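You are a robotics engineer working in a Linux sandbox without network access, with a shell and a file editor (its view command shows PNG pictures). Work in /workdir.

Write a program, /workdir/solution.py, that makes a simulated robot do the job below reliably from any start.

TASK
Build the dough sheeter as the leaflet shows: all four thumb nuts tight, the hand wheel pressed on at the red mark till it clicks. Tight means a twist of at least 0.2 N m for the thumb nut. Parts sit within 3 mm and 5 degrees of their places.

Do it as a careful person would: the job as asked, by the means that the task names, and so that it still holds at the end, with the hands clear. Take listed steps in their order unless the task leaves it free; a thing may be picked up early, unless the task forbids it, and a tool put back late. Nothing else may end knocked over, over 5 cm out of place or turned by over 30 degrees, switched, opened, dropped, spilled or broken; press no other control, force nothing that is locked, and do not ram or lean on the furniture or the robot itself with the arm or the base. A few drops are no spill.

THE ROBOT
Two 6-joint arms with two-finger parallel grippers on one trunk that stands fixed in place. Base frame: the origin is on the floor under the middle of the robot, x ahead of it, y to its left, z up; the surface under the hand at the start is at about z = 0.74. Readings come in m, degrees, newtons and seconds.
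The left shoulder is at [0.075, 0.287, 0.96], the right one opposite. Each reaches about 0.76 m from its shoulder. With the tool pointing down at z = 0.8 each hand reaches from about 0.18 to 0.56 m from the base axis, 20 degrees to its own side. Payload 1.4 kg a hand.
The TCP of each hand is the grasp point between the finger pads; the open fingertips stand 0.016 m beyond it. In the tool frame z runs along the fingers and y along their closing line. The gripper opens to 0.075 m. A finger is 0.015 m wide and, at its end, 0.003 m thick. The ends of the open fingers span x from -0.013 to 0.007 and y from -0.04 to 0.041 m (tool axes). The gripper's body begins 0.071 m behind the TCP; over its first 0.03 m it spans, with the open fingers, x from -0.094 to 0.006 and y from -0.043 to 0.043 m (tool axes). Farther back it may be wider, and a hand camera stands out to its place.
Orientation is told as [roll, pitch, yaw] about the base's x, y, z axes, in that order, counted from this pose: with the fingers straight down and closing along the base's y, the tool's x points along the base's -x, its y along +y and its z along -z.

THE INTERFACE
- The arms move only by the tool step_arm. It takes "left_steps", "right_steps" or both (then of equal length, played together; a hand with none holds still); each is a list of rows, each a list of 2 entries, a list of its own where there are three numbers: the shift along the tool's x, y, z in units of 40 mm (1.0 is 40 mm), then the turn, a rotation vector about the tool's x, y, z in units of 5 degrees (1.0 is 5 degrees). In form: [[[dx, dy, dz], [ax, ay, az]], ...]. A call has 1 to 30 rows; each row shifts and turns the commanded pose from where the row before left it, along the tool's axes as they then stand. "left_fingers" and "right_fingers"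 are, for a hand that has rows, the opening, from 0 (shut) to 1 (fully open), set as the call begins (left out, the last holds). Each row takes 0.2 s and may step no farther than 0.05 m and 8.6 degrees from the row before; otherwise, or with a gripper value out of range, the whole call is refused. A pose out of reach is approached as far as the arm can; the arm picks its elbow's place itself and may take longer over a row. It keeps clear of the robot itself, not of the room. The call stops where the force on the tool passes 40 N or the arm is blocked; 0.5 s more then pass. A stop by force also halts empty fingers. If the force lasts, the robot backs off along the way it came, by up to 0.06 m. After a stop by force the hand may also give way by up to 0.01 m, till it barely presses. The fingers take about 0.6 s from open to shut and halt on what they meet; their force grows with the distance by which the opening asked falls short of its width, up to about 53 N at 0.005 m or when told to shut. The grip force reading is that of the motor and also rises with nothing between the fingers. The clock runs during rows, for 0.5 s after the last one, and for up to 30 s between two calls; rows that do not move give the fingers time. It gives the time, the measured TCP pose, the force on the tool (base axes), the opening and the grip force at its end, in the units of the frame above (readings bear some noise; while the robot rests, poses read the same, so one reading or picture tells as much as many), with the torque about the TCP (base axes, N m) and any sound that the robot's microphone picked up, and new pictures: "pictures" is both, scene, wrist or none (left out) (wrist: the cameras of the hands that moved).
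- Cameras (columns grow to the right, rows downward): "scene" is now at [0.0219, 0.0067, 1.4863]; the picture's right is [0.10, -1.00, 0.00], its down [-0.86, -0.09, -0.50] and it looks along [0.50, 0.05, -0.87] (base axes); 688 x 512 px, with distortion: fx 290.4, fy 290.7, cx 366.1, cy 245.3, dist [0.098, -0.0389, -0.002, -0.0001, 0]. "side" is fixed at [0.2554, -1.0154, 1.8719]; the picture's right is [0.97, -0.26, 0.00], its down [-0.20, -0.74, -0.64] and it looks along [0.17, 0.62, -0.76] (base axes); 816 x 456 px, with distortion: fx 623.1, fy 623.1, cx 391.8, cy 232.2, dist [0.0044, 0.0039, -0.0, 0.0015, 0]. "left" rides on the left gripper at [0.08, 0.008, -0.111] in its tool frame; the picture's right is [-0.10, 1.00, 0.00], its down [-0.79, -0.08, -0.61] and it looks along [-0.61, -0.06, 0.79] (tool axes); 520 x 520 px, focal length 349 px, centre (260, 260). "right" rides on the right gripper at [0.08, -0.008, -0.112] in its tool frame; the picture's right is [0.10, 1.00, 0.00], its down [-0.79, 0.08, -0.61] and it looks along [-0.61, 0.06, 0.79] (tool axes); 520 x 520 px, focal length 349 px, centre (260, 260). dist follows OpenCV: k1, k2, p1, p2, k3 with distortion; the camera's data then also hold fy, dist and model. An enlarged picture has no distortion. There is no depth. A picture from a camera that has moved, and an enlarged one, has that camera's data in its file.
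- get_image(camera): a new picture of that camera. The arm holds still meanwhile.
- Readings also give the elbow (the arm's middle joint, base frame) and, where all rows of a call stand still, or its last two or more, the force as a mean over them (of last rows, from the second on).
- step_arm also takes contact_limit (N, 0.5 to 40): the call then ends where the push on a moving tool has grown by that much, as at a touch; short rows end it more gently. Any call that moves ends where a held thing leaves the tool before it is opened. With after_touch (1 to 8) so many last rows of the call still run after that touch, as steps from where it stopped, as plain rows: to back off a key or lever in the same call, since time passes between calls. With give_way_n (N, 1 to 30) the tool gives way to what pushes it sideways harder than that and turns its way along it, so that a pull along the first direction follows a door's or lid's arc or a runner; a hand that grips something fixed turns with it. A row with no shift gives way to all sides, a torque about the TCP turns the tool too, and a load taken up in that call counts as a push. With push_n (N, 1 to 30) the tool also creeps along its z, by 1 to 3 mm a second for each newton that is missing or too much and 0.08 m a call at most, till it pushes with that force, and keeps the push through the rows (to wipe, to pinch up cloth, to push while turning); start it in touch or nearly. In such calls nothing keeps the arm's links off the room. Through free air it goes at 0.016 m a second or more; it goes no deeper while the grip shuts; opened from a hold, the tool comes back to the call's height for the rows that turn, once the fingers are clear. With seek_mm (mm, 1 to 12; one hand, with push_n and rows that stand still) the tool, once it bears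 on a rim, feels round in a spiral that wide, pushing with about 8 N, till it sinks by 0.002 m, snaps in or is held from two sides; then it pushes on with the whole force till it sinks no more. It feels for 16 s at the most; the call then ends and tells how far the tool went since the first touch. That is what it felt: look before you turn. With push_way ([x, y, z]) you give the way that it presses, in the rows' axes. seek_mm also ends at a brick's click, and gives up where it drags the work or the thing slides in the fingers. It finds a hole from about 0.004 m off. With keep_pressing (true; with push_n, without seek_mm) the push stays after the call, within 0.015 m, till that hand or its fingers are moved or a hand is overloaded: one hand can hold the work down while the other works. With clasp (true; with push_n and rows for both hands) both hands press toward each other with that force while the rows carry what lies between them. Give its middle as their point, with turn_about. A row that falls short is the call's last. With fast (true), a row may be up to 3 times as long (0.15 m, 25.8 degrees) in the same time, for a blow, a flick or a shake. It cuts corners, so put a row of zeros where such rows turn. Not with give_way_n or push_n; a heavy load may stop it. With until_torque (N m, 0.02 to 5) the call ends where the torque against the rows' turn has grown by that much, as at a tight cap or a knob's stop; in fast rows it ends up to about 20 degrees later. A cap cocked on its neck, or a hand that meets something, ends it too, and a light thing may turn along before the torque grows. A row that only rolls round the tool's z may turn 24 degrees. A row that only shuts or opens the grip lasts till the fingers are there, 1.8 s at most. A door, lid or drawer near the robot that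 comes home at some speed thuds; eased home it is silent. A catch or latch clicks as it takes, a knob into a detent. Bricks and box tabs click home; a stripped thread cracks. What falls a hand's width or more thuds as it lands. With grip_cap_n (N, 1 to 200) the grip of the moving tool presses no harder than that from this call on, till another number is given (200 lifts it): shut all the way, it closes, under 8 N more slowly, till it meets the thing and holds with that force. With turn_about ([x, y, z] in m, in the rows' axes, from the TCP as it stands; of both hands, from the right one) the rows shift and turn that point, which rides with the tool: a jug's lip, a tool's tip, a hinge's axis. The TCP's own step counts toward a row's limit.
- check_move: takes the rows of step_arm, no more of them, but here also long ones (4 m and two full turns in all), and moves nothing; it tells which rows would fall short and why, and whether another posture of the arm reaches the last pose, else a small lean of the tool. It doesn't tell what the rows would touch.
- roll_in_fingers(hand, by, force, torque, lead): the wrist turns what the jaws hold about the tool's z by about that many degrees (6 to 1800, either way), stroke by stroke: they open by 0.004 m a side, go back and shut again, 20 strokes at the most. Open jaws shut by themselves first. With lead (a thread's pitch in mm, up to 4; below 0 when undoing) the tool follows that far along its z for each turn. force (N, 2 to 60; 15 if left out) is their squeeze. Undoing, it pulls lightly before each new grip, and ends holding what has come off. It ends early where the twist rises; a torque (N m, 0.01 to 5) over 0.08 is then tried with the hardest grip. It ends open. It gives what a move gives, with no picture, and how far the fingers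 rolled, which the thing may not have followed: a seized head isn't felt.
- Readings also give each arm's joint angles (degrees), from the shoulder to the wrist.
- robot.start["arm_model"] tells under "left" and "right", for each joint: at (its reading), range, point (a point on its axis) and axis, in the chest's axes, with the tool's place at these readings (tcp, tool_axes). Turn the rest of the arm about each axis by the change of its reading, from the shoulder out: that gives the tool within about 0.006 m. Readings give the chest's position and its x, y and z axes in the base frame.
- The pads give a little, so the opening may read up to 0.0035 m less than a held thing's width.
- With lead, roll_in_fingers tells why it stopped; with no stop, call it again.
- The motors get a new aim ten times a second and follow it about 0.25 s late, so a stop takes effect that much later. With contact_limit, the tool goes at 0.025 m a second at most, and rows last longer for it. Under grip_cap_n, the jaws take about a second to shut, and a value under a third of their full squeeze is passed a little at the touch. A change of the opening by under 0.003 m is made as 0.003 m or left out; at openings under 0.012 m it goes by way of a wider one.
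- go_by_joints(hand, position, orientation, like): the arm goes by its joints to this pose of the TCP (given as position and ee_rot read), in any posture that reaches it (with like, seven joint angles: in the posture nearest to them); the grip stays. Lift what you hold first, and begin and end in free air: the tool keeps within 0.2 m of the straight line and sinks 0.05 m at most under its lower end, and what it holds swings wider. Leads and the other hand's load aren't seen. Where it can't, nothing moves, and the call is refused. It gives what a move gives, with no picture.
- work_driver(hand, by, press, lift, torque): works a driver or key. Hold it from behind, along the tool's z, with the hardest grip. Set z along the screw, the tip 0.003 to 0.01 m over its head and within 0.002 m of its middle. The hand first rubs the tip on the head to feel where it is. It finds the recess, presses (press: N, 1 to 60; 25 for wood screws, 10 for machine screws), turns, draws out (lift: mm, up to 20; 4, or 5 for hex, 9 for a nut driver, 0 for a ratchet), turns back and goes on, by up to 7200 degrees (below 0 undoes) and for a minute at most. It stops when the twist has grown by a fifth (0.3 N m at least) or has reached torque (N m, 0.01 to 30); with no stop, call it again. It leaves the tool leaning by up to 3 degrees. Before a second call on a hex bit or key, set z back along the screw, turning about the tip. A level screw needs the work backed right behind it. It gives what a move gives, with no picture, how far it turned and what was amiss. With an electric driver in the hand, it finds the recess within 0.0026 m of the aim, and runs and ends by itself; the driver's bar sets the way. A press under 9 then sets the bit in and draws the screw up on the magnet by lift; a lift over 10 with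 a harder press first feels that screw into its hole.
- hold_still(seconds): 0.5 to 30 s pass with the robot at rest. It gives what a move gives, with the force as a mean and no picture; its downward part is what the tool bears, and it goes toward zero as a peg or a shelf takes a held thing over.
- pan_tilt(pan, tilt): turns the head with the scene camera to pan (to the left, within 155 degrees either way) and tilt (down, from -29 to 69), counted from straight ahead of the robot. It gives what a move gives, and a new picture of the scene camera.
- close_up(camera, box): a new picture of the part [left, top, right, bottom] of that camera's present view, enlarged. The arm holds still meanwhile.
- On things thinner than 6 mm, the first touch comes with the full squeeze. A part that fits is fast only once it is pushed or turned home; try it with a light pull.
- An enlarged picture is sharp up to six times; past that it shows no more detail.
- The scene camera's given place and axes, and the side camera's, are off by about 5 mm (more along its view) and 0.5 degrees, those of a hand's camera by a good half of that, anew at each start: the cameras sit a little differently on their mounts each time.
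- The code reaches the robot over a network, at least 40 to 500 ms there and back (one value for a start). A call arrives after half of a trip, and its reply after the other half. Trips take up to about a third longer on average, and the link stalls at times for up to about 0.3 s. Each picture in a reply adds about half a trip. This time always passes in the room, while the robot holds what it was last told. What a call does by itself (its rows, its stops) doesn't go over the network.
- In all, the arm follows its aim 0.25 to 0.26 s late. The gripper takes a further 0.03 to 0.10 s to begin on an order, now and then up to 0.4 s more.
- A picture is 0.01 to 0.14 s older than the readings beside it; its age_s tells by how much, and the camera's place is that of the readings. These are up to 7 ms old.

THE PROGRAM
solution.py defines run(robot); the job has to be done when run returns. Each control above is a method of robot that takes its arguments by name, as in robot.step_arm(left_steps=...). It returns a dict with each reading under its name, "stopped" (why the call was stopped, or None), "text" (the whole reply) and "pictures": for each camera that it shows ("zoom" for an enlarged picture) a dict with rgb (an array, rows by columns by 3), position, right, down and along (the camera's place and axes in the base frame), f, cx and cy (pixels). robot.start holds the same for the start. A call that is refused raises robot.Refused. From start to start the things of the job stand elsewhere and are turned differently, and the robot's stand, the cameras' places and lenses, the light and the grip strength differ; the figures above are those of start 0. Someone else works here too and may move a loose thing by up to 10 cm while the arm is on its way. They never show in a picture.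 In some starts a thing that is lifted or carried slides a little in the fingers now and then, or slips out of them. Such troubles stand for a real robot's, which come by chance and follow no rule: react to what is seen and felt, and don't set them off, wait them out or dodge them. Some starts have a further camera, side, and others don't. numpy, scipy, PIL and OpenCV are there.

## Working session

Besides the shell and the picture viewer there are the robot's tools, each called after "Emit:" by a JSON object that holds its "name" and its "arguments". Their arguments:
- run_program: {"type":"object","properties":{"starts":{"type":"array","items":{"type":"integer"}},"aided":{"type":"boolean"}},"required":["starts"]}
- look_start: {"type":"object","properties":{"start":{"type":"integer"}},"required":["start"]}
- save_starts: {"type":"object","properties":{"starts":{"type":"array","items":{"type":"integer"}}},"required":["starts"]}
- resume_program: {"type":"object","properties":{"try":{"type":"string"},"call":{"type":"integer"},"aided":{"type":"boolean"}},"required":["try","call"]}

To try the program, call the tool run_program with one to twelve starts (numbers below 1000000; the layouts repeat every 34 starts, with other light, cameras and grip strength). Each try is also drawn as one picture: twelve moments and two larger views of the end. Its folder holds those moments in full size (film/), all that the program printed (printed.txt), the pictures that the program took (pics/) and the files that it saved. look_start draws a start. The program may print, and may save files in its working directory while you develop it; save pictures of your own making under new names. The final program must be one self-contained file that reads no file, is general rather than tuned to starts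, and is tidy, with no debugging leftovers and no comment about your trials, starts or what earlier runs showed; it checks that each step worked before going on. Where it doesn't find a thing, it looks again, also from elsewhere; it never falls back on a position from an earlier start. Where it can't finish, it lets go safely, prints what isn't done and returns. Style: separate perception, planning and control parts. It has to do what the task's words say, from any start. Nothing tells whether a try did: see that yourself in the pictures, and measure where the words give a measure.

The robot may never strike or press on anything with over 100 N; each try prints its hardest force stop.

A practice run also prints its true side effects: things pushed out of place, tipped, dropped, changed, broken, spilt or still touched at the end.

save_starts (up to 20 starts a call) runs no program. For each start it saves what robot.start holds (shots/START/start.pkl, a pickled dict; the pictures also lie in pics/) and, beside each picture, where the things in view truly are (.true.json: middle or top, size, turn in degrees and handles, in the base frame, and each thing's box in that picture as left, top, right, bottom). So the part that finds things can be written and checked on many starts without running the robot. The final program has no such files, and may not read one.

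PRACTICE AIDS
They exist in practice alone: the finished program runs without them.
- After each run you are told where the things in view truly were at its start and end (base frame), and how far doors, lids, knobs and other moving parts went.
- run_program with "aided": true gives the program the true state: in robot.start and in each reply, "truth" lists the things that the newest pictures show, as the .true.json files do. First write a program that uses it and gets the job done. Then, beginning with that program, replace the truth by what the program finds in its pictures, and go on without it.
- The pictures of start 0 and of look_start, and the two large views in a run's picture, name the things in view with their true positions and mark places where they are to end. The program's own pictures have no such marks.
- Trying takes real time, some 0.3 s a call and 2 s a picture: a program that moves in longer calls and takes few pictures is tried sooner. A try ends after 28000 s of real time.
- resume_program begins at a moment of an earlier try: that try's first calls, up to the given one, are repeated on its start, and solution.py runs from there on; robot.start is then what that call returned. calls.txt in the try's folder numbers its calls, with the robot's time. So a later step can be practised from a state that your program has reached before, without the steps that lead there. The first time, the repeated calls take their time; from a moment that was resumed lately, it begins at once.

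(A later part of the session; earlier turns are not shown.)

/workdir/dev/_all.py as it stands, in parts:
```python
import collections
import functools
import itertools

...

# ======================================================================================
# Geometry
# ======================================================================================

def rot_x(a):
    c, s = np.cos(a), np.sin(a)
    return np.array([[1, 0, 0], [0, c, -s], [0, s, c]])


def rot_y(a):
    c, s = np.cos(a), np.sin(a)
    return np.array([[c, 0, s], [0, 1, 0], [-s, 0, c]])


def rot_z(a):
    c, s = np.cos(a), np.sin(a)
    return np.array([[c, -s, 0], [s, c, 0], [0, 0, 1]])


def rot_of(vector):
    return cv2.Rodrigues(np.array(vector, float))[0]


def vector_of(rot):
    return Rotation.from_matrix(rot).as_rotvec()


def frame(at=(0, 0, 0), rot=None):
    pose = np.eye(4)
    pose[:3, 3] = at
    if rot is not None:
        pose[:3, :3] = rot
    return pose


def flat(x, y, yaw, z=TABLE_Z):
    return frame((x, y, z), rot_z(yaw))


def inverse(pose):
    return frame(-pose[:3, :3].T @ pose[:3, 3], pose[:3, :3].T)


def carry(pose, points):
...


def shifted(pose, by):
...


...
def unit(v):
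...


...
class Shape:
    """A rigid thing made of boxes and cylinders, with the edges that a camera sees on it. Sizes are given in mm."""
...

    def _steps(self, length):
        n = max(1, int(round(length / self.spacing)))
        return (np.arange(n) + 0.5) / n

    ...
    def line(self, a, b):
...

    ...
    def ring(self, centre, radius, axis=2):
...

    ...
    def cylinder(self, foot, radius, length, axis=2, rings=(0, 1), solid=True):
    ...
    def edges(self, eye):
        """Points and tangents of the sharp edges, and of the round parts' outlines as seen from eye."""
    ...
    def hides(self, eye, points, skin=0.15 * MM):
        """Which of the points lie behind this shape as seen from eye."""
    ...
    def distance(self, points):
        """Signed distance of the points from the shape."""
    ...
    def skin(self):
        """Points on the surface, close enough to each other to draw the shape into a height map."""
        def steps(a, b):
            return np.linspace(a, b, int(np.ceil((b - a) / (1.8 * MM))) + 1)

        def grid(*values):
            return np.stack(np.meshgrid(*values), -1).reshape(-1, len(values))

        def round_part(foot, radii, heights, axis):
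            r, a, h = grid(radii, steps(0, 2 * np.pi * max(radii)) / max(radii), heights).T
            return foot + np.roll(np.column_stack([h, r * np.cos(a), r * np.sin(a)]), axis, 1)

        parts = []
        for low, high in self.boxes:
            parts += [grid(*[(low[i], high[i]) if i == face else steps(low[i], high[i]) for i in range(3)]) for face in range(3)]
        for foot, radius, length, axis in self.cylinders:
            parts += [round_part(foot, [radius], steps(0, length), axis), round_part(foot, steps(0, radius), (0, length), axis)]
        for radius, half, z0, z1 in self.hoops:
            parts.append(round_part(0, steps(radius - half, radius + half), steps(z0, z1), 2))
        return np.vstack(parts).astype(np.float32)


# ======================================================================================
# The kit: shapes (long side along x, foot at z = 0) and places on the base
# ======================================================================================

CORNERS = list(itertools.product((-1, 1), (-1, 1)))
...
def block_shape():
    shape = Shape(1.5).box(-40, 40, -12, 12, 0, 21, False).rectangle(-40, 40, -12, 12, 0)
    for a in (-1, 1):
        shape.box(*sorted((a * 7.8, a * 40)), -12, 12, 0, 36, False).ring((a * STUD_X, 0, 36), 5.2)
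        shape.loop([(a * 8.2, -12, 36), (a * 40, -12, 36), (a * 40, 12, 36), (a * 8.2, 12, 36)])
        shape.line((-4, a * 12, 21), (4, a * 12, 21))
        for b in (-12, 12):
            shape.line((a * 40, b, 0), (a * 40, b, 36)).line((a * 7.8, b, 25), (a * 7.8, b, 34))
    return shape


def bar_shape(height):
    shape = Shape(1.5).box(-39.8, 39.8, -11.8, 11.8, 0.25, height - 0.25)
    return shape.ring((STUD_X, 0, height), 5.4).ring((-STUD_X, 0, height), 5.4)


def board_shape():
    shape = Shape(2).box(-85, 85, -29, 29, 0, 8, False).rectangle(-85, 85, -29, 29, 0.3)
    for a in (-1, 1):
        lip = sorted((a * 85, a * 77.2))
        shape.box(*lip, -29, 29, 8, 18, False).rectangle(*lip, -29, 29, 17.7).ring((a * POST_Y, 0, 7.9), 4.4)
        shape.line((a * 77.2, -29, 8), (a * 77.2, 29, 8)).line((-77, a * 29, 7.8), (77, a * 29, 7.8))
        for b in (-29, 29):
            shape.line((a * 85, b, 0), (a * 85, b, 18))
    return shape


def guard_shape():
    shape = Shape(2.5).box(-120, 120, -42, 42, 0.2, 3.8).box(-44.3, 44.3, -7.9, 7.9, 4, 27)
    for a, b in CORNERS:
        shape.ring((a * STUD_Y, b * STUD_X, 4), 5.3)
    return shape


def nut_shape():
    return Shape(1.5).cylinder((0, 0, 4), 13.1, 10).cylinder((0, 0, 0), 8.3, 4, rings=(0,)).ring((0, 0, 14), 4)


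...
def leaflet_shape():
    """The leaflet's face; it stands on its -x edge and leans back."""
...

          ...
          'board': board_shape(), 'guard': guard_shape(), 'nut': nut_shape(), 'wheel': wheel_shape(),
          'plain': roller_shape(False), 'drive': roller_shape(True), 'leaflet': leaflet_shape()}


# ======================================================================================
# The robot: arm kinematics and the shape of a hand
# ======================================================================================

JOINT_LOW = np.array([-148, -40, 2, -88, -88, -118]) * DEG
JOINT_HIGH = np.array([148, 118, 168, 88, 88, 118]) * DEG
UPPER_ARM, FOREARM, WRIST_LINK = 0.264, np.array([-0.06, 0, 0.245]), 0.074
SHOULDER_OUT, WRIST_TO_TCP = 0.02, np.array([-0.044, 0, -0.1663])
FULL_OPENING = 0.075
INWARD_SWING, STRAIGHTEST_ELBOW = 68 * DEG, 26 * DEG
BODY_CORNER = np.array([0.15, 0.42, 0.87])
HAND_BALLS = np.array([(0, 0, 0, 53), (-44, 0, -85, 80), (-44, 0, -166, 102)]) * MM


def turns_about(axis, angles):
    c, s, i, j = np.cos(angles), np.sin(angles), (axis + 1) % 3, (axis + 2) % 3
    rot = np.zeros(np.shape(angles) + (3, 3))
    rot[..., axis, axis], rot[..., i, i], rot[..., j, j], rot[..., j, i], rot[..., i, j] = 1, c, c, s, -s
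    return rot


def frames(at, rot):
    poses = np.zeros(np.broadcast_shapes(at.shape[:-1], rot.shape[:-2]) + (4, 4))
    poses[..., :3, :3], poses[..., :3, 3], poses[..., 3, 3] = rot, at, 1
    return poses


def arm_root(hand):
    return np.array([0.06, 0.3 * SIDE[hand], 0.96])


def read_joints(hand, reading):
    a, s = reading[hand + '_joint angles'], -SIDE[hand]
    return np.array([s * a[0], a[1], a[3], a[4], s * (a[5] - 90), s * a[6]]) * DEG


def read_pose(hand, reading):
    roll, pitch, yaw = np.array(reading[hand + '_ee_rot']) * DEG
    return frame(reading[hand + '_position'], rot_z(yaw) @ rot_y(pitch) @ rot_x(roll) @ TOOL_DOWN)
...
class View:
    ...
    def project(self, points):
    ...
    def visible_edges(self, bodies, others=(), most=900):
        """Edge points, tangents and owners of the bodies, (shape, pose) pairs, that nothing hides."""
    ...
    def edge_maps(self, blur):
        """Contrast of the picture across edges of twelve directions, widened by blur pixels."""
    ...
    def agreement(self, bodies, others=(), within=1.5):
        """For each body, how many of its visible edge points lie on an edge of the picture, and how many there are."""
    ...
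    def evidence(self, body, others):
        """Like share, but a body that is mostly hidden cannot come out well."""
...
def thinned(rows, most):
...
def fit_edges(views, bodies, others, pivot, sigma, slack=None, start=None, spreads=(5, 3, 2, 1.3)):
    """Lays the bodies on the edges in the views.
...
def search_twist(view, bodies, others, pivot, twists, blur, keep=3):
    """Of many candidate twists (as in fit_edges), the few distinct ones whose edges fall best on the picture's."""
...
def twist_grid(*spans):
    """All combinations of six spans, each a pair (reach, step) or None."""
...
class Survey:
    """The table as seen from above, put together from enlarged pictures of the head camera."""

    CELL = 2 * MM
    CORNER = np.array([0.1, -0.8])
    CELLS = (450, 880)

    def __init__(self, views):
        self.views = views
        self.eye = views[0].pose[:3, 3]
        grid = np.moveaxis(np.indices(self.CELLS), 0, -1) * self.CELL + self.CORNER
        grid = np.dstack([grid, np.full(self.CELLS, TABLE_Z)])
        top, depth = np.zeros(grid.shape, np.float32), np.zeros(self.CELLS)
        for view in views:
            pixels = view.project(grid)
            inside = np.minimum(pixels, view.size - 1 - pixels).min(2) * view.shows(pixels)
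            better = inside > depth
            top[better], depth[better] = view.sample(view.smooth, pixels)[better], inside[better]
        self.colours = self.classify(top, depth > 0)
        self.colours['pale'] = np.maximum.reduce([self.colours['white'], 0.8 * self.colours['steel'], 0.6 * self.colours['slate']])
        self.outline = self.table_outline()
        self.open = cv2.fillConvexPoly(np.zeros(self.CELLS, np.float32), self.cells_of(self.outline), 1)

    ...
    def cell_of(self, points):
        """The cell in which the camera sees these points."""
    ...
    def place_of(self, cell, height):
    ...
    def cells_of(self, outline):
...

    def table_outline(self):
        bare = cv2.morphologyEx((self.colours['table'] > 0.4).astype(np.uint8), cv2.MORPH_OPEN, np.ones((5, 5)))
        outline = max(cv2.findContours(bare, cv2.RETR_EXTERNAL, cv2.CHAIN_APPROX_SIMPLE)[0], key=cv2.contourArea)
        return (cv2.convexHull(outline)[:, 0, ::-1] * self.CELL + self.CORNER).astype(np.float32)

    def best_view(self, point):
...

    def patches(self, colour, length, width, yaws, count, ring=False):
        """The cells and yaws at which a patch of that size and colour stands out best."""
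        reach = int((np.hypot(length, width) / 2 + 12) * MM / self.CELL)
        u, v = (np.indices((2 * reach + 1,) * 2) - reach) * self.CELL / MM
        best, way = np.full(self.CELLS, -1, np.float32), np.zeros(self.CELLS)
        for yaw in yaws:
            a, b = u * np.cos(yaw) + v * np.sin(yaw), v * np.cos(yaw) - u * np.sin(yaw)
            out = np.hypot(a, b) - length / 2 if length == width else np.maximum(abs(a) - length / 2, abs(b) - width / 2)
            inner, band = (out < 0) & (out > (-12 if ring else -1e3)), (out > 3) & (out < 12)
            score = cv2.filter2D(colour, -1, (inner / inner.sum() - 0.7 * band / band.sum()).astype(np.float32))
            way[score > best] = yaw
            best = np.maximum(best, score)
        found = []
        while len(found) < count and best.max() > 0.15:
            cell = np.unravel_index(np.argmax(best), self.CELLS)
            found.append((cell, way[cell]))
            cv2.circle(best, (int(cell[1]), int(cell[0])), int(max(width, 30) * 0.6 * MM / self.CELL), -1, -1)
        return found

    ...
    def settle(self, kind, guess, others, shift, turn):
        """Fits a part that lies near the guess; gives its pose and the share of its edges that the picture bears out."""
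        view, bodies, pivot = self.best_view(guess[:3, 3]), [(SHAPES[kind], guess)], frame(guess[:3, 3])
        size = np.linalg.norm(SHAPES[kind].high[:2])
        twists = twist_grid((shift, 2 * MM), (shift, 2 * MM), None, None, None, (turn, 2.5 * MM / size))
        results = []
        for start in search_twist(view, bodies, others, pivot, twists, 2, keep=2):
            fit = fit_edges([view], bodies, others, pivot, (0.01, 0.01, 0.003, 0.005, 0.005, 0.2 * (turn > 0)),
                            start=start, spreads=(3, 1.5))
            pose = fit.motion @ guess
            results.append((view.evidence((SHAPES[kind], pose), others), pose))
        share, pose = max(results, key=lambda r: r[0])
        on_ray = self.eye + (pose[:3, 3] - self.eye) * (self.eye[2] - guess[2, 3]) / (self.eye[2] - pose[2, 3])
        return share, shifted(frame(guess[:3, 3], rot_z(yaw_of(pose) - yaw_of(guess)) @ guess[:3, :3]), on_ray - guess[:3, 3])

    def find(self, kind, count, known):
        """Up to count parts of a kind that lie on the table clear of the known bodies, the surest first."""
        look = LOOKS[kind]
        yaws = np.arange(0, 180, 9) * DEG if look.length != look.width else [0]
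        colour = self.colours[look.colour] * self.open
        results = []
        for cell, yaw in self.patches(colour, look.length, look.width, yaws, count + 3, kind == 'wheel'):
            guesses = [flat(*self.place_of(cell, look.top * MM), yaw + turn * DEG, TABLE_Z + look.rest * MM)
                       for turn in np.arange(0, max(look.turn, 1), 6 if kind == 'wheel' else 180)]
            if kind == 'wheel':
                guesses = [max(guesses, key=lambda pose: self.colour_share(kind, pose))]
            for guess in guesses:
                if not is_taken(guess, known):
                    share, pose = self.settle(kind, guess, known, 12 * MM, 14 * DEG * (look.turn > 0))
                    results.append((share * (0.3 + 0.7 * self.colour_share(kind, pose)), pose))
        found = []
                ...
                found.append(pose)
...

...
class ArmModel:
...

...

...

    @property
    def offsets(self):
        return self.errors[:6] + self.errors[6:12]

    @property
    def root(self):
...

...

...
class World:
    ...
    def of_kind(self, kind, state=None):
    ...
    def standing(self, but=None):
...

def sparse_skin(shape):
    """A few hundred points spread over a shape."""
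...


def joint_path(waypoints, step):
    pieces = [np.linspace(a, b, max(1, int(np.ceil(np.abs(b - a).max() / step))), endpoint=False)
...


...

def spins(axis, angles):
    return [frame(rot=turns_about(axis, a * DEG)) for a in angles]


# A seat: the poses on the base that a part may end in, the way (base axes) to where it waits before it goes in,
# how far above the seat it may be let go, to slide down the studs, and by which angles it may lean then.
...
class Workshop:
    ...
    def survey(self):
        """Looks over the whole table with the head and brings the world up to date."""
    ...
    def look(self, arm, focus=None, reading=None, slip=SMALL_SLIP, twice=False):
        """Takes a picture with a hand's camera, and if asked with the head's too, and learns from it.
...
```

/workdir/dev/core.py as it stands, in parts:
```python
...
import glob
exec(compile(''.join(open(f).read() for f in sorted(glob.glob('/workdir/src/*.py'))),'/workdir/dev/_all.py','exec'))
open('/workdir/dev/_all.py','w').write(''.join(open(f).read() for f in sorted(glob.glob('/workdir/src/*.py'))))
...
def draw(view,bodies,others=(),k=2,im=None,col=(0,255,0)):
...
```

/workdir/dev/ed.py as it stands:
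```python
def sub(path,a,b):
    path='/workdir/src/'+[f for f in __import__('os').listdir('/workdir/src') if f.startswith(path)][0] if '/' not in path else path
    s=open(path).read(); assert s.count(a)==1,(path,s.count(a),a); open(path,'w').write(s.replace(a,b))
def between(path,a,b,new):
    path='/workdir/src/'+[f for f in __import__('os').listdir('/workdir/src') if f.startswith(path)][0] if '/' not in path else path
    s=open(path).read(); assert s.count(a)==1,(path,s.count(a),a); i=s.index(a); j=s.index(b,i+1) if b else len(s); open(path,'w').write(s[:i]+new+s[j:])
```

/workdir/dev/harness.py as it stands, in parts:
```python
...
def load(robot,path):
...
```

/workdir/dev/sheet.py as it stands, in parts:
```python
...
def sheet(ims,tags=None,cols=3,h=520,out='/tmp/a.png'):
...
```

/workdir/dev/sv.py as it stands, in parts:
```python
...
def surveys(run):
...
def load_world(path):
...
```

```bash
cd /workdir/runs; sed -n 520,536p 026_start1/log.txt | cut -c1-240; grep -n "^TAKE" 026_start1/log.txt | wc -l; grep -n "^TAKE" 026_start12/log.txt | wc -l;  grep -n MOVED 026_start12/log.txt 026_start1/log.txt | head; grep -h "grip0" 026_start1/log.txt 026_start12/log.txt 027*/log.txt | python3 -c "
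import sys,re
import numpy as np
for l in sys.stdin:
    m=re.search(r'grip([\d.]+)\[(.*?)\]\[(.*?)\]',l); t=np.array(m[2].split(),float); r=np.array(m[3].split(),float)
    if np.linalg.norm(t)>4 or np.linalg.norm(r)>5: print(l[:150])
" | head -20
```

```text
TAKE left block[360 -141 740] cost0.3 drop0 final1 grasp[14 0 36][0.00 0.00 -1.00]
  #363 508s(5) l n30 [345.7 -143.6 865.8] [-4.6 0.7 43.5] F [-2 3 0] T [0.01 -0.01 0.00] w38.0 g0 f=38.0  
  #364 509s(1) l n1 [348.3 -146.2 854.5] [-4.6 0.7 43.6] F [-2 2 -0] T [0.02 -0.03 0.00] w38.0 g0 f=38.0  
  look99 l ok1 tool[1.0 0.0 0.0][-0.1 -0.1 -0.0] focus0.85[-1.3 0.2 -0.0][0.0 -0.0 0.6] EST-TRUE[13.3 -4.0 -0.0] ray[0.24 0.21 -0.95] low: bas0.27 blo0.44
  #366 512s(2) l n7 [346.8 -146.1 798.5] [-4.5 0.9 44.5] F [-0 1 1] T [-0.01 0.02 -0.01] w38.0 g0   
     glide [-0.4 1.7 -56.1][0.1 0.4 1.1] left [0.8 0.5 -0.0][0.0 0.2 0.1]
  look100 l ok1 tool[0.2 -0.2 0.2][-0.1 -0.0 -0.0] focus0.81[-0.4 0.4 0.0][0.0 -0.0 -0.0] EST-TRUE[12.9 -3.6 0.0] ray[0.31 0.28 -0.91] low: nut0.11
  #368 513s(2) l n5 [347.5 -145.8 782.7] [-4.4 1.2 44.8] F [-0 1 1] T [0.00 0.01 -0.01] w38.0 g0   
     glide [0.2 1.1 -16.2][0.1 0.2 0.2] left [-0.6 0.6 -0.4][0.2 -0.0 -0.2]
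  #369 514s(1) l n1 [347.0 -145.4 780.4] [-3.9 1.0 44.8] F [1 -3 -0] T [0.05 0.04 0.00] w38.0 g0   
     glide [-0.6 0.6 -0.4][0.2 -0.0 -0.2] left [-0.0 0.1 1.7][-0.3 -0.2 -0.1]
  #370 515s(1) l n1 [347.0 -144.9 780.9] [-3.9 1.0 44.8] F [0 0 -0] T [0.01 -0.03 0.01] w38.0 g0   
     glide [-0.0 0.1 1.7][-0.3 -0.2 -0.1] left [-0.0 -0.4 1.2][-0.3 -0.2 -0.2]
  #371 516s(2) l n1 [347.2 -144.8 781.1] [-4.4 1.0 44.8] F [1 -3 -0] T [0.03 -0.01 0.00] w23.5 g51 f=0.0  
  #372 518s(2) l n7 [347.9 -144.6 828.8] [-4.4 1.0 44.8] F [-0 2 -1] T [0.00 -0.01 0.01] w0.0 g39  stopped in row 7 (left hand): the held thing left the tool; the commanded pose is now the measured one 
SETBACK in take the part slipped out of the fingers
WITHDRAW
16
10
  look233 l ok1 tool[-0.8 -0.3 0.4][-0.0 0.2 -0.1] grip0.69[2.0 0.1 -4.0][0.2 1.2 -0.1] EST-TRUE[-94.4 62.9 -68.5] ray[0.93 -0.05 -0.37] low: 

  look200 l ok1 tool[0.1 0.3 -0.0][0.0 -0.0 0.1] grip0.71[2.9 0.2 -3.8][-0.3 1.3 0.2] EST-TRUE[-8.7 -52.8 50.3] ray[0.65 0.60 -0.46] low: 

  look34 l ok1 tool[0.4 0.4 0.5][-0.1 -0.1 0.1] grip0.75[0.1 -0.1 -0.1][0.3 6.3 0.3] EST-TRUE[2.3 -0.2 0.9] ray[-0.02 -0.91 -0.41] tilt97 low: blo0.35
  look84 l ok1 tool[1.1 1.7 -0.2][0.1 -0.0 0.2] grip0.44[7.7 0.2 -10.5][-0.3 18.6 0.3] EST-TRUE[0.6 9.8 2.5] ray[-0.06 -0.95 -0.30] tilt11 low: boa0.4
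  look85 l ok1 tool[0.5 -0.1 2.1][-0.2 -0.3 -0.1] grip0.73[-6.6 -0.2 8.7][-0.3 -7.1 -0.3] EST-TRUE[1.9 -0.7 -1.0] ray[-0.07 -1.00 0.02] tilt7 low: blo
```

```bash
cd /workdir/runs; python3 - <<'EOF'
import re,glob,collections
D=collections.defaultdict(list)
for f in glob.glob('027*/log.txt'):
    st=None; 
    for l in open(f):
        if l.startswith('LOWER_ONTO'): st=' '.join(l.split()[2:5])
        m=re.search(r'last(-?[\d.]+)',l)
        if m and st: D[st].append(float(m[1])); st=None
for k,v in D.items(): print(k,v)
EOF
cat ../dev/sv.py; python3 -c "
import json,glob
print(json.load(open(glob.glob('/workdir/shots/1/pics/*scene.true.json')[0]))['things'][:3])"
```

```text
lower bearing block [0.84, 0.69, 0.87, 0.74, 0.85, 0.87, 0.86, 0.83, 0.85, 0.73, 0.78, 0.83]
plain roller cost1.9 [0.92, 0.25, 0.82]
far dough board [0.83, 0.94, 0.91, 0.92]
near dough board [0.85, 0.93, 0.94, 0.96]
gap spacer away [0.9, 0.92, 0.87, 0.93]
gap spacer at [0.87, 0.86, 0.91, 0.93]
upper bearing block [0.78, 0.61, 0.75, 0.77, 0.82, 0.84, 0.85, 0.83]
drive roller cost1.7 [0.86, 0.92, 0.9]
clamp bar away [0.9, 0.88, 0.74, 0.79]
clamp bar at [0.82, 0.89, 0.84, 0.88]
roller guard cost0.8 [0.78]
thumb nut 1 [0.94, 0.89, 0.87, 0.85]
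thumb nut 2 [0.82, 0.85, 0.83, 0.87]
thumb nut 3 [0.88, 0.83, 0.87, 0.87]
thumb nut 4 [0.87, 0.89, 0.93, 0.87]
plain roller cost2.3 [0.85, 0.26, 0.85]
drive roller cost1.8 [0.91]
roller guard cost1.2 [0.92]
roller guard cost0.1 [0.89]
roller guard cost0.2 [0.91]
from core import *
def pic(path):
    d=json.load(open(path+'.json')); d['rgb']=np.ascontiguousarray(cv2.imread(path+'.png')[...,::-1]); return d
def surveys(run):
    d=sorted(glob.glob('/workdir/runs/'+run+'*'))[0]+'/pics/'
    names=sorted(os.path.basename(f)[:-5] for f in glob.glob(d+'*.json') if 'true' not in f)
    out=[]
    for i,n in enumerate(names):
        if n.endswith('scene') and i+8<len(names) and all(m.endswith('zoom') for m in names[i+1:i+9]): out.append([d+m for m in names[i:i+9]])
    return out
def views_of(paths,head):
    head.whole=View(pic(paths[0]))
    ch=[(h,ArmModel(h).chain(parking_joints(h)),0.05) for h in SIDE]
    return [head.view(pic(p),ch) for p in paths[1:]]
def load_world(path):
    st=pickle.load(open(path,'rb')); w=World(st['outline'])
    for k,p,s in st['parts']: w.add(k,p).state=s
    h=HeadEye(); h.error=st['head'][1]; return w,h
[{'name': 'sheeter base', 'centre': [0.45, 0.12, 0.804], 'size': [0.26, 0.18, 0.128], 'yaw': -90.0, 'tilt': 0, 'foot_top_z': [0.74, 0.868], 'box': [280, 201, 373, 264]}, {'name': 'bearing block', 'centre': [0.31, -0.035, 0.758], 'size': [0.024, 0.08, 0.036], 'yaw': -28.0, 'tilt': 0, 'foot_top_z': [0.74, 0.776], 'box': [367, 265, 398, 291]}, {'name': 'bearing block', 'centre': [0.428, -0.349, 0.758], 'size': [0.024, 0.08, 0.036], 'yaw': 9.0, 'tilt': 0, 'foot_top_z': [0.74, 0.776], 'box': [475, 232, 511, 249]}]
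```

```bash
cd /workdir/dev; cat > /tmp/e2.py <<'EOF'
from ed import *
# shapes: edges that show when a part lies another way up
sub('b','''.ring((a * STUD_X, 0, 36), 5.2)
''','''.ring((a * STUD_X, 0, 36), 5.2).ring((a * STUD_X, 0, 0), 5.4)
''')
sub('b','''.line((a * 7.8, b, 25), (a * 7.8, b, 34))''','''.line((a * 7.8, b, 26), (a * 7.8, b, 34)).line((a * 4, b, 21), (a * 7.5, b, 24.5))''')
sub('b','''    return shape.ring((STUD_X, 0, height), 5.4).ring((-STUD_X, 0, height), 5.4)''','''    for x, z in itertools.product((-STUD_X, STUD_X), (0, height)):
        shape.ring((x, 0, z), 5.4)
    return shape''')
sub('b','''.ring((a * POST_Y, 0, 7.9), 4.4)
''','''
        shape.ring((a * POST_Y, 0, 7.9), 4.4).ring((a * POST_Y, 0, 0.1), 4.4)
''')
sub('b','''        shape.ring((a * STUD_Y, b * STUD_X, 4), 5.3)''','''        shape.ring((a * STUD_Y, b * STUD_X, 4), 5.3).ring((a * STUD_Y, b * STUD_X, 0), 5.3)''')
sub('b','''    return Shape(1.5).cylinder((0, 0, 4), 13.1, 10).cylinder((0, 0, 0), 8.3, 4, rings=(0,)).ring((0, 0, 14), 4)''',
'''    return Shape(1.5).cylinder((0, 0, 4), 13.1, 10).cylinder((0, 0, 0), 8.3, 4, rings=(0,)).ring((0, 0, 14), 4).ring((0, 0, 0), 4.2)''')
sub('a','''    def _steps(self, length):''','''    @property
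    def middle(self):
        return (self.low + self.high) / 2

    def _steps(self, length):''')
sub('a','''        return np.vstack(parts).astype(np.float32)
''','''        return np.vstack(parts).astype(np.float32)

    @functools.cached_property
    def sparse_skin(self):
        """A few hundred points spread over the shape."""
        return self.skin[np.unique(np.rint(self.skin / (7 * MM)), axis=0, return_index=True)[1]]
''')
between('g','def sparse_skin(','def joint_path(','')
between('g','def spins(','# A seat:','')
between('c','def turns_about(','def arm_root(','')
sub('a','''def flat(x, y''','''def turns_about(axis, angles):
    c, s, i, j = np.cos(angles), np.sin(angles), (axis + 1) % 3, (axis + 2) % 3
    rot = np.zeros(np.shape(angles) + (3, 3))
    rot[..., axis, axis], rot[..., i, i], rot[..., j, j], rot[..., j, i], rot[..., i, j] = 1, c, c, s, -s
    return rot


def frames(at, rot):
    poses = np.zeros(np.broadcast_shapes(at.shape[:-1], rot.shape[:-2]) + (4, 4))
    poses[..., :3, :3], poses[..., :3, 3], poses[..., 3, 3] = rot, at, 1
    return poses


def spins(axis, degrees):
    return frames(np.zeros(3), turns_about(axis, np.array(degrees) * DEG))


def turn_between(a, b):
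    """The least rotation that takes the direction a to the direction b."""
    axis = np.cross(a, b)
    return rot_of(unit(axis) * np.arctan2(np.linalg.norm(axis), a @ b))


def flat(x, y''')
between('a','def rot_x(','def rot_of(','''def rot_x(angle):
    return turns_about(0, angle)


def rot_y(angle):
    return turns_about(1, angle)


def rot_z(angle):
    return turns_about(2, angle)


''')
import re,glob
for f in glob.glob('/workdir/src/*.py'):
    s=open(f).read(); s=re.sub(r'(?<!def )sparse_skin\(([\w.]+)\)',r'\1.sparse_skin',s); s=re.sub(r'np\.array\((spins\(2, range\(0, -360, -step\)\))\)',r'\1',s); open(f,'w').write(s)
sub('b',''''leaflet': leaflet_shape()}
''',''''leaflet': leaflet_shape()}


def all_of(first, second):
    return (first[:, None] @ second).reshape(-1, 4, 4)


# The poses in which a part looks and serves the same.
EITHER_END, ANY_ROLL = spins(2, (0, 180)), spins(0, range(0, 360, 6))
ALIKE = {'block': EITHER_END, 'board': EITHER_END, 'guard': EITHER_END, 'wheel': spins(2, (0,)), 'nut': spins(2, range(0, 360, 6)),
         'plain': all_of(EITHER_END, ANY_ROLL), 'drive': ANY_ROLL,
         **{bar: all_of(EITHER_END, frame(SHAPES[bar].middle) @ spins(0, (0, 180)) @ frame(-SHAPES[bar].middle)) for bar in ('spacer', 'clamp')}}

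# The ways in which a part can lie on the table: how many quarter turns each is from upright, and the part's rotation then.
ON_SIDE, ON_END, UPSIDE_DOWN = rot_x(90 * DEG), rot_y(90 * DEG), rot_x(180 * DEG)
FACES = {kind: [(0, np.eye(3))] for kind in ALIKE}
FACES['block'] += [(1, ON_SIDE), (1, ON_END), (2, UPSIDE_DOWN)]
FACES['spacer'] += [(1, ON_END), (2, ON_SIDE)]
FACES['clamp'] += [(1, ON_END), (2, ON_SIDE)]
FACES['nut'] += [(1, ON_SIDE), (2, UPSIDE_DOWN)]
FACES['board'] += [(1, ON_SIDE), (2, UPSIDE_DOWN)]


def grounded(kind, rot, place=(0, 0), height=0.0):
    """The pose of a part so rotated that touches the level of height, with its middle over a place."""
    shape = SHAPES[kind]
    return frame(np.r_[place - (rot @ shape.middle)[:2], height - (shape.skin @ rot[2]).min()], rot)


def nearest_rest(kind, pose):
    """For a part in any pose: the quarter turns of the face that is most downward, the like pose that goes by that
    face, and the pose that the part takes when it is laid flat on the table on that face."""
    alike, ups = pose @ ALIKE[kind], np.array([rot[2] for _, rot in FACES[kind]])
    k, face = np.unravel_index(np.argmax(alike[:, 2, :3] @ ups.T), (len(alike), len(ups)))
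    rot = alike[k, :3, :3]
    level = turn_between(rot @ ups[face], UP) @ rot
    return FACES[kind][face][0], alike[k], grounded(kind, level, carry(pose, SHAPES[kind].middle)[:2], TABLE_Z)
''')
sub('e','''        self.outline = self.table_outline()
        self.open = cv2.fillConvexPoly(''','''        self.outline = self.table_outline() if outline is None else outline
        self.open = cv2.fillConvexPoly(''')
sub('e','''    def __init__(self, views):
        self.views = views''','''    def __init__(self, views, outline=None):
        self.views = views''')
sub('e','''put together from enlarged pictures of the head camera.''','''put together from pictures that were taken from one place.''')
sub('e','''    def table_outline(self):''','''    def stain(self, colour, bodies):
        """The cells on the table that show a colour which none of the bodies accounts for."""
        stain = self.colours[colour] * cv2.fillConvexPoly(np.zeros(self.CELLS, np.float32), self.cells_of(self.outline), 1)
        for shape, pose in bodies:
            cover = np.zeros(self.CELLS, np.uint8)
            cover[self.cell_of(carry(pose, shape.skin))] = 1
            cover = cv2.dilate(cover, np.ones((3, 3))) > 0
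            stain[cover] = np.maximum(stain[cover] - 1.5 * self.colours[colour][cover].mean(), 0)
        return stain

    def table_outline(self):''')
sub('e','''    def patches(self, colour, length, width, yaws, count, ring=False):
        """The cells and yaws at which a patch of that size and colour stands out best."""
''','''    def patches(self, colour, kind, count):
        """The cells and yaws at which a patch of a kind's size stands out best in a map of its colour."""
        length, width = LOOKS[kind].length, LOOKS[kind].width
''')
sub('e','for yaw in yaws:','for yaw in np.arange(0, 180 if length != width else 1, 9) * DEG:')
sub('e','(-12 if ring else -1e3)',"(-12 if kind == 'wheel' else -1e3)")
between('e','''        yaws = np.arange(0, 180, 9) * DEG if''','''            guesses = [flat''','''        results = []
        for cell, yaw in self.patches(self.colours[look.colour] * self.open, kind, count + 3):
''')
open('/workdir/src/ee_hunt.py','w').write('''

# ======================================================================================
# Perception: finding a part that may lie anywhere and any way up
# ======================================================================================

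@functools.lru_cache(None)
def aspects(kind):
    """How a kind looks from directions some 15 degrees apart: a rotation that turns the direction onto -z, and the
    visible edges so turned, as points about the part's middle and tangents, with their whole length."""
    shape, found, seen = SHAPES[kind], [], np.zeros((1, 3))
    for k in np.arange(1000) + 0.5:
        way = rot_z(k * 2.39996) @ rot_y(np.arccos(1 - k / 500)) @ UP
        if (seen @ way).max() < np.cos(12 * DEG):
            seen = np.vstack([seen, ALIKE[kind][:, :3, :3] @ way])
            eye, rot = shape.middle + 0.5 * way, turn_between(way, -UP)
            points, tangents = shape.edges(eye)
            rows = np.flatnonzero(~shape.hides(eye, points) & (np.abs(tangents @ way) < 0.97))
            length = shape.spacing * np.sqrt(1 - (tangents[rows] @ way) ** 2).sum()
            rows = thinned(rows, 100)
            found.append((rot, (points[rows] - shape.middle) @ rot.T, tangents[rows] @ rot.T, length))
    return found


# A guess at a part's pose: how well the pictures bear it out in all and from each place, and whence it was first seen.
Guess = collections.namedtuple('Guess', 'score shares pose eye')


class Hunt:
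    """The search for one part, in pictures from more and more places."""

    def __init__(self, kind, known, hints):
        self.kind, self.shape, self.known = kind, SHAPES[kind], known
        self.surveys, self.guesses = [], [Guess(0, [], pose, None) for pose in hints]

    def middle(self, pose):
        return carry(pose, self.shape.middle)

    def sunk(self, points, eye):
        """The shift along the line of sight that brings points from high up to where they bear on something."""
        ray = (points.mean(0) - eye) / (eye[2] - points[:, 2].mean())
        shifts = (points[:, 2].min() - TABLE_Z - np.linspace(0.13, 0, 66))[:, None] * ray
        cloud = (points + shifts[:, None]).reshape(-1, 3)
        inside = np.zeros(len(cloud), bool)
        for shape, pose in self.known:
            local = carry(inverse(pose), cloud)
            near = np.flatnonzero(((local > shape.low) & (local < shape.high)).all(1))
            inside[near] |= shape.distance(local[near]) < -MM
        met = np.r_[inside.reshape(len(shifts), -1).mean(1) > 0.06, True]
        return shifts[max(np.argmax(met) - 1, 0)]

    def fresh_edges(self, view):
        """The view without the edges of the known bodies."""
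        mask = view.blind.astype(np.uint8)
        for column, row in np.rint(view.project(view.visible_edges(self.known, (), 8000)[0])).astype(int).tolist():
            cv2.circle(mask, (column, row), 2, 1, -1)
        fresh = copy.copy(view)
        fresh.blind, fresh.maps = mask > 0, (None, None)
        return fresh

    def poses_near(self, view, point, count=10):
        """The poses about a point, of all orientations, whose edges fall best on the view's."""
        eye = view.pose[:3, 3]
        scale = view.f / np.linalg.norm(point - eye)
        maps = self.fresh_edges(view).edge_maps(2.5 * MM * scale)
        size = np.linalg.norm(self.shape.high - self.shape.low) / 2
        sight = turn_between(view.pose[:3, 2], unit(point - eye)) @ view.pose[:3, :3]
        turns = sight @ turns_about(2, np.linspace(0, 2 * np.pi, max(24, int(2 * np.pi * size / (7 * MM))), endpoint=False))
        shifts = twist_grid(*[(min(0.6 * size, 24 * MM), 3 * MM)] * 2, *[None] * 4)[:, :3] @ sight.T
        steps = np.rint(view.project(point + shifts) - view.project(point)).astype(int)
        margin = np.abs(steps).max() + 1
        maps = np.pad(maps, ((0, 0), (2 * margin,) * 2, (2 * margin,) * 2))
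        results = []
        for rot, points, tangents, length in aspects(self.kind):
            points = point + points @ turns.transpose(0, 2, 1)
            pixels = view.project(points)
            along = view.project(points + 1e-4 * tangents @ turns.transpose(0, 2, 1)) - pixels
            way = np.rint(np.arctan2(along[..., 1], along[..., 0]) / np.pi * 12 + 6).astype(int) % 12
            column, row = np.moveaxis(np.clip(np.rint(pixels), -margin, view.size + margin - 1).astype(int) + 2 * margin, -1, 0)
            cells = np.ravel_multi_index((way, row, column), maps.shape)
            scores = maps.ravel()[cells[:, None] + (steps @ (1, maps.shape[2]))[:, None]].mean(2) * np.sqrt(length)
            for turn in np.argsort(-scores.max(1))[:3]:
                pose = frame(point + shifts[scores[turn].argmax()], turns[turn] @ rot) @ frame(-self.shape.middle)
                results.append((scores[turn].max(), pose))
        return self.distinct([pose for _, pose in sorted(results, key=lambda result: -result[0])], count, 20 * DEG)

    def distinct(self, poses, count, angle):
        """The first few of the poses that differ from each other by more than an angle, or a like distance."""
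        chosen = []
        for pose in poses:
            alike = (pose @ ALIKE[self.kind])[:, :3, :3]
            if len(chosen) < count and all(np.linalg.norm(self.middle(pose) - self.middle(other)) > 0.03 * angle
                                           or (alike * other[:3, :3]).sum((1, 2)).max() < 1 + 2 * np.cos(angle) for other in chosen):
                chosen.append(pose)
        return chosen

    def views_of(self, pose, surveys):
        return [survey.best_view(self.middle(pose)) for survey in surveys]

    def fitted(self, pose, views, others):
        pivot = frame(self.middle(pose))
        return fit_edges(views, [(self.shape, pose)], others, pivot, [0.008] * 3 + [0.25] * 3, spreads=(6, 4, 2.5, 1.5)).motion @ pose

    def weighed(self, pose, eye):
        hits, counts, whole = np.transpose([(*np.ravel(view.agreement([(self.shape, pose)], self.known)),
                                             len(view.visible_edges([(self.shape, pose)], (), 1500)[0]))
                                            for view in self.views_of(pose, self.surveys)])
        sunken = max(TABLE_Z - carry(pose, self.shape.sparse_skin)[:, 2].min() - 4 * MM, 0) / (10 * MM)
        return Guess((hits - 0.45 * counts - sunken * counts).sum(), np.where(counts > np.maximum(0.35 * whole, 20), hits / (counts + 5), np.nan), pose, eye)

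    def seen_in(self, survey):
        """Guesses from the pictures of one place, at the stains of the part's colour."""
        guesses = []
        for cell, _ in survey.patches(survey.stain(LOOKS[self.kind].colour, self.known), self.kind, 3):
            point = np.r_[survey.place_of(cell, 0.02), TABLE_Z + 0.02]
            point += self.sunk(point + 10 * MM * BALL, survey.eye)
            view = survey.best_view(point)
            for pose in self.poses_near(view, point):
                for others in ((), self.known):
                    pose = shifted(pose, self.sunk(carry(pose, thinned(self.shape.sparse_skin, 120)), survey.eye))
                    pose = self.fitted(pose, [view], others)
                guesses.append(self.weighed(pose, survey.eye)._replace(score=view.evidence((self.shape, pose), self.known)))
        return self.best_of(guesses, 8)

    def best_of(self, guesses, count):
        guesses = sorted(guesses, key=lambda guess: -guess.score)
        poses = self.distinct([guess.pose for guess in guesses], count, 8 * DEG)
        return [guess for guess in guesses if any(guess.pose is pose for pose in poses)]

    def look_through(self, survey):
        """Takes in the pictures from one more place; each guess is slid along its line of sight to suit the others."""
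        self.surveys.append(survey)
        results = []
        for guess in self.guesses + self.seen_in(survey):
            starts = [guess.pose]
            if guess.eye is not None:
                middle = self.middle(guess.pose)
                slides = np.outer(np.arange(-60, 61, 3) * MM, np.r_[unit(middle - guess.eye), 0, 0, 0])
                for view in self.views_of(guess.pose, [other for other in self.surveys if other.eye is not guess.eye]):
                    starts += [shifted(guess.pose, twist[:3]) for twist in search_twist(view, [(self.shape, guess.pose)], (), frame(middle), slides, 4, 1)]
            results += [self.weighed(self.fitted(pose, self.views_of(pose, self.surveys), self.known), guess.eye) for pose in starts]
        self.guesses = self.best_of(results, 10)

    def lead(self):
        """The best guess that no picture speaks against."""
        return next((guess for guess in self.guesses if np.any(guess.shares > 0.5) and not np.any(guess.shares < 0.33)), None)

    def found(self):
        lead = self.lead()
        return lead is not None and np.sum(lead.shares > 0.5) > 1
''')
sub('a','import collections\n','import collections\nimport copy\n')
EOF
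PYTHONPATH=. python /tmp/e2.py; cat > h1.py <<'EOF'
from sv import *
w,head=load_world('/workdir/runs/026_start1/ck_0.pkl'); views=views_of(surveys('026_start1')[1],head)
p=min(w.of_kind('block'),key=lambda p:np.linalg.norm(p.at[:2]-(0.31,-0.035))); p.state='lost'
t=time.time(); S=Survey(views,w.outline); H=Hunt('block',[p.body for p in w.standing()],[]); print(len(aspects('block')),time.time()-t)
H.look_through(S); print(time.time()-t)
ims=[]
for g in H.guesses[:6]:
    print(round(g.score),g.shares,H.middle(g.pose),g.pose[2,:3])
    v=S.best_view(H.middle(g.pose)); im=draw(v,[(H.shape,g.pose)],H.known,k=3); c=(v.project(H.middle(g.pose))*3).astype(int); im=np.pad(im,((250,250),(250,250),(0,0))); ims.append(im[c[1]:c[1]+500,c[0]:c[0]+500])
sheet(ims,[str(i) for i in range(len(ims))],3,500)
EOF
python h1.py
```

```text
120 0.8711259365081787
6.5432679653167725
163 [0.8778] [0.3626 0.0449 0.7654] [0.0333 0.9961 0.0823]
114 [0.7793] [0.3626 0.0449 0.7654] [ 0.0351 -0.9961 -0.0805]
96 [0.7882] [0.3653 0.0458 0.7676] [ 0.0161 -0.8972 -0.4413]
86 [0.8585] [0.7727 0.0005 0.7646] [-0.312   0.9487  0.0508]
85 [0.8502] [0.7522 0.0013 0.782 ] [ 0.9054 -0.4215  0.0498]
81 [0.7854] [ 0.7681 -0.      0.7823] [ 0.9634  0.2634 -0.0491]
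```

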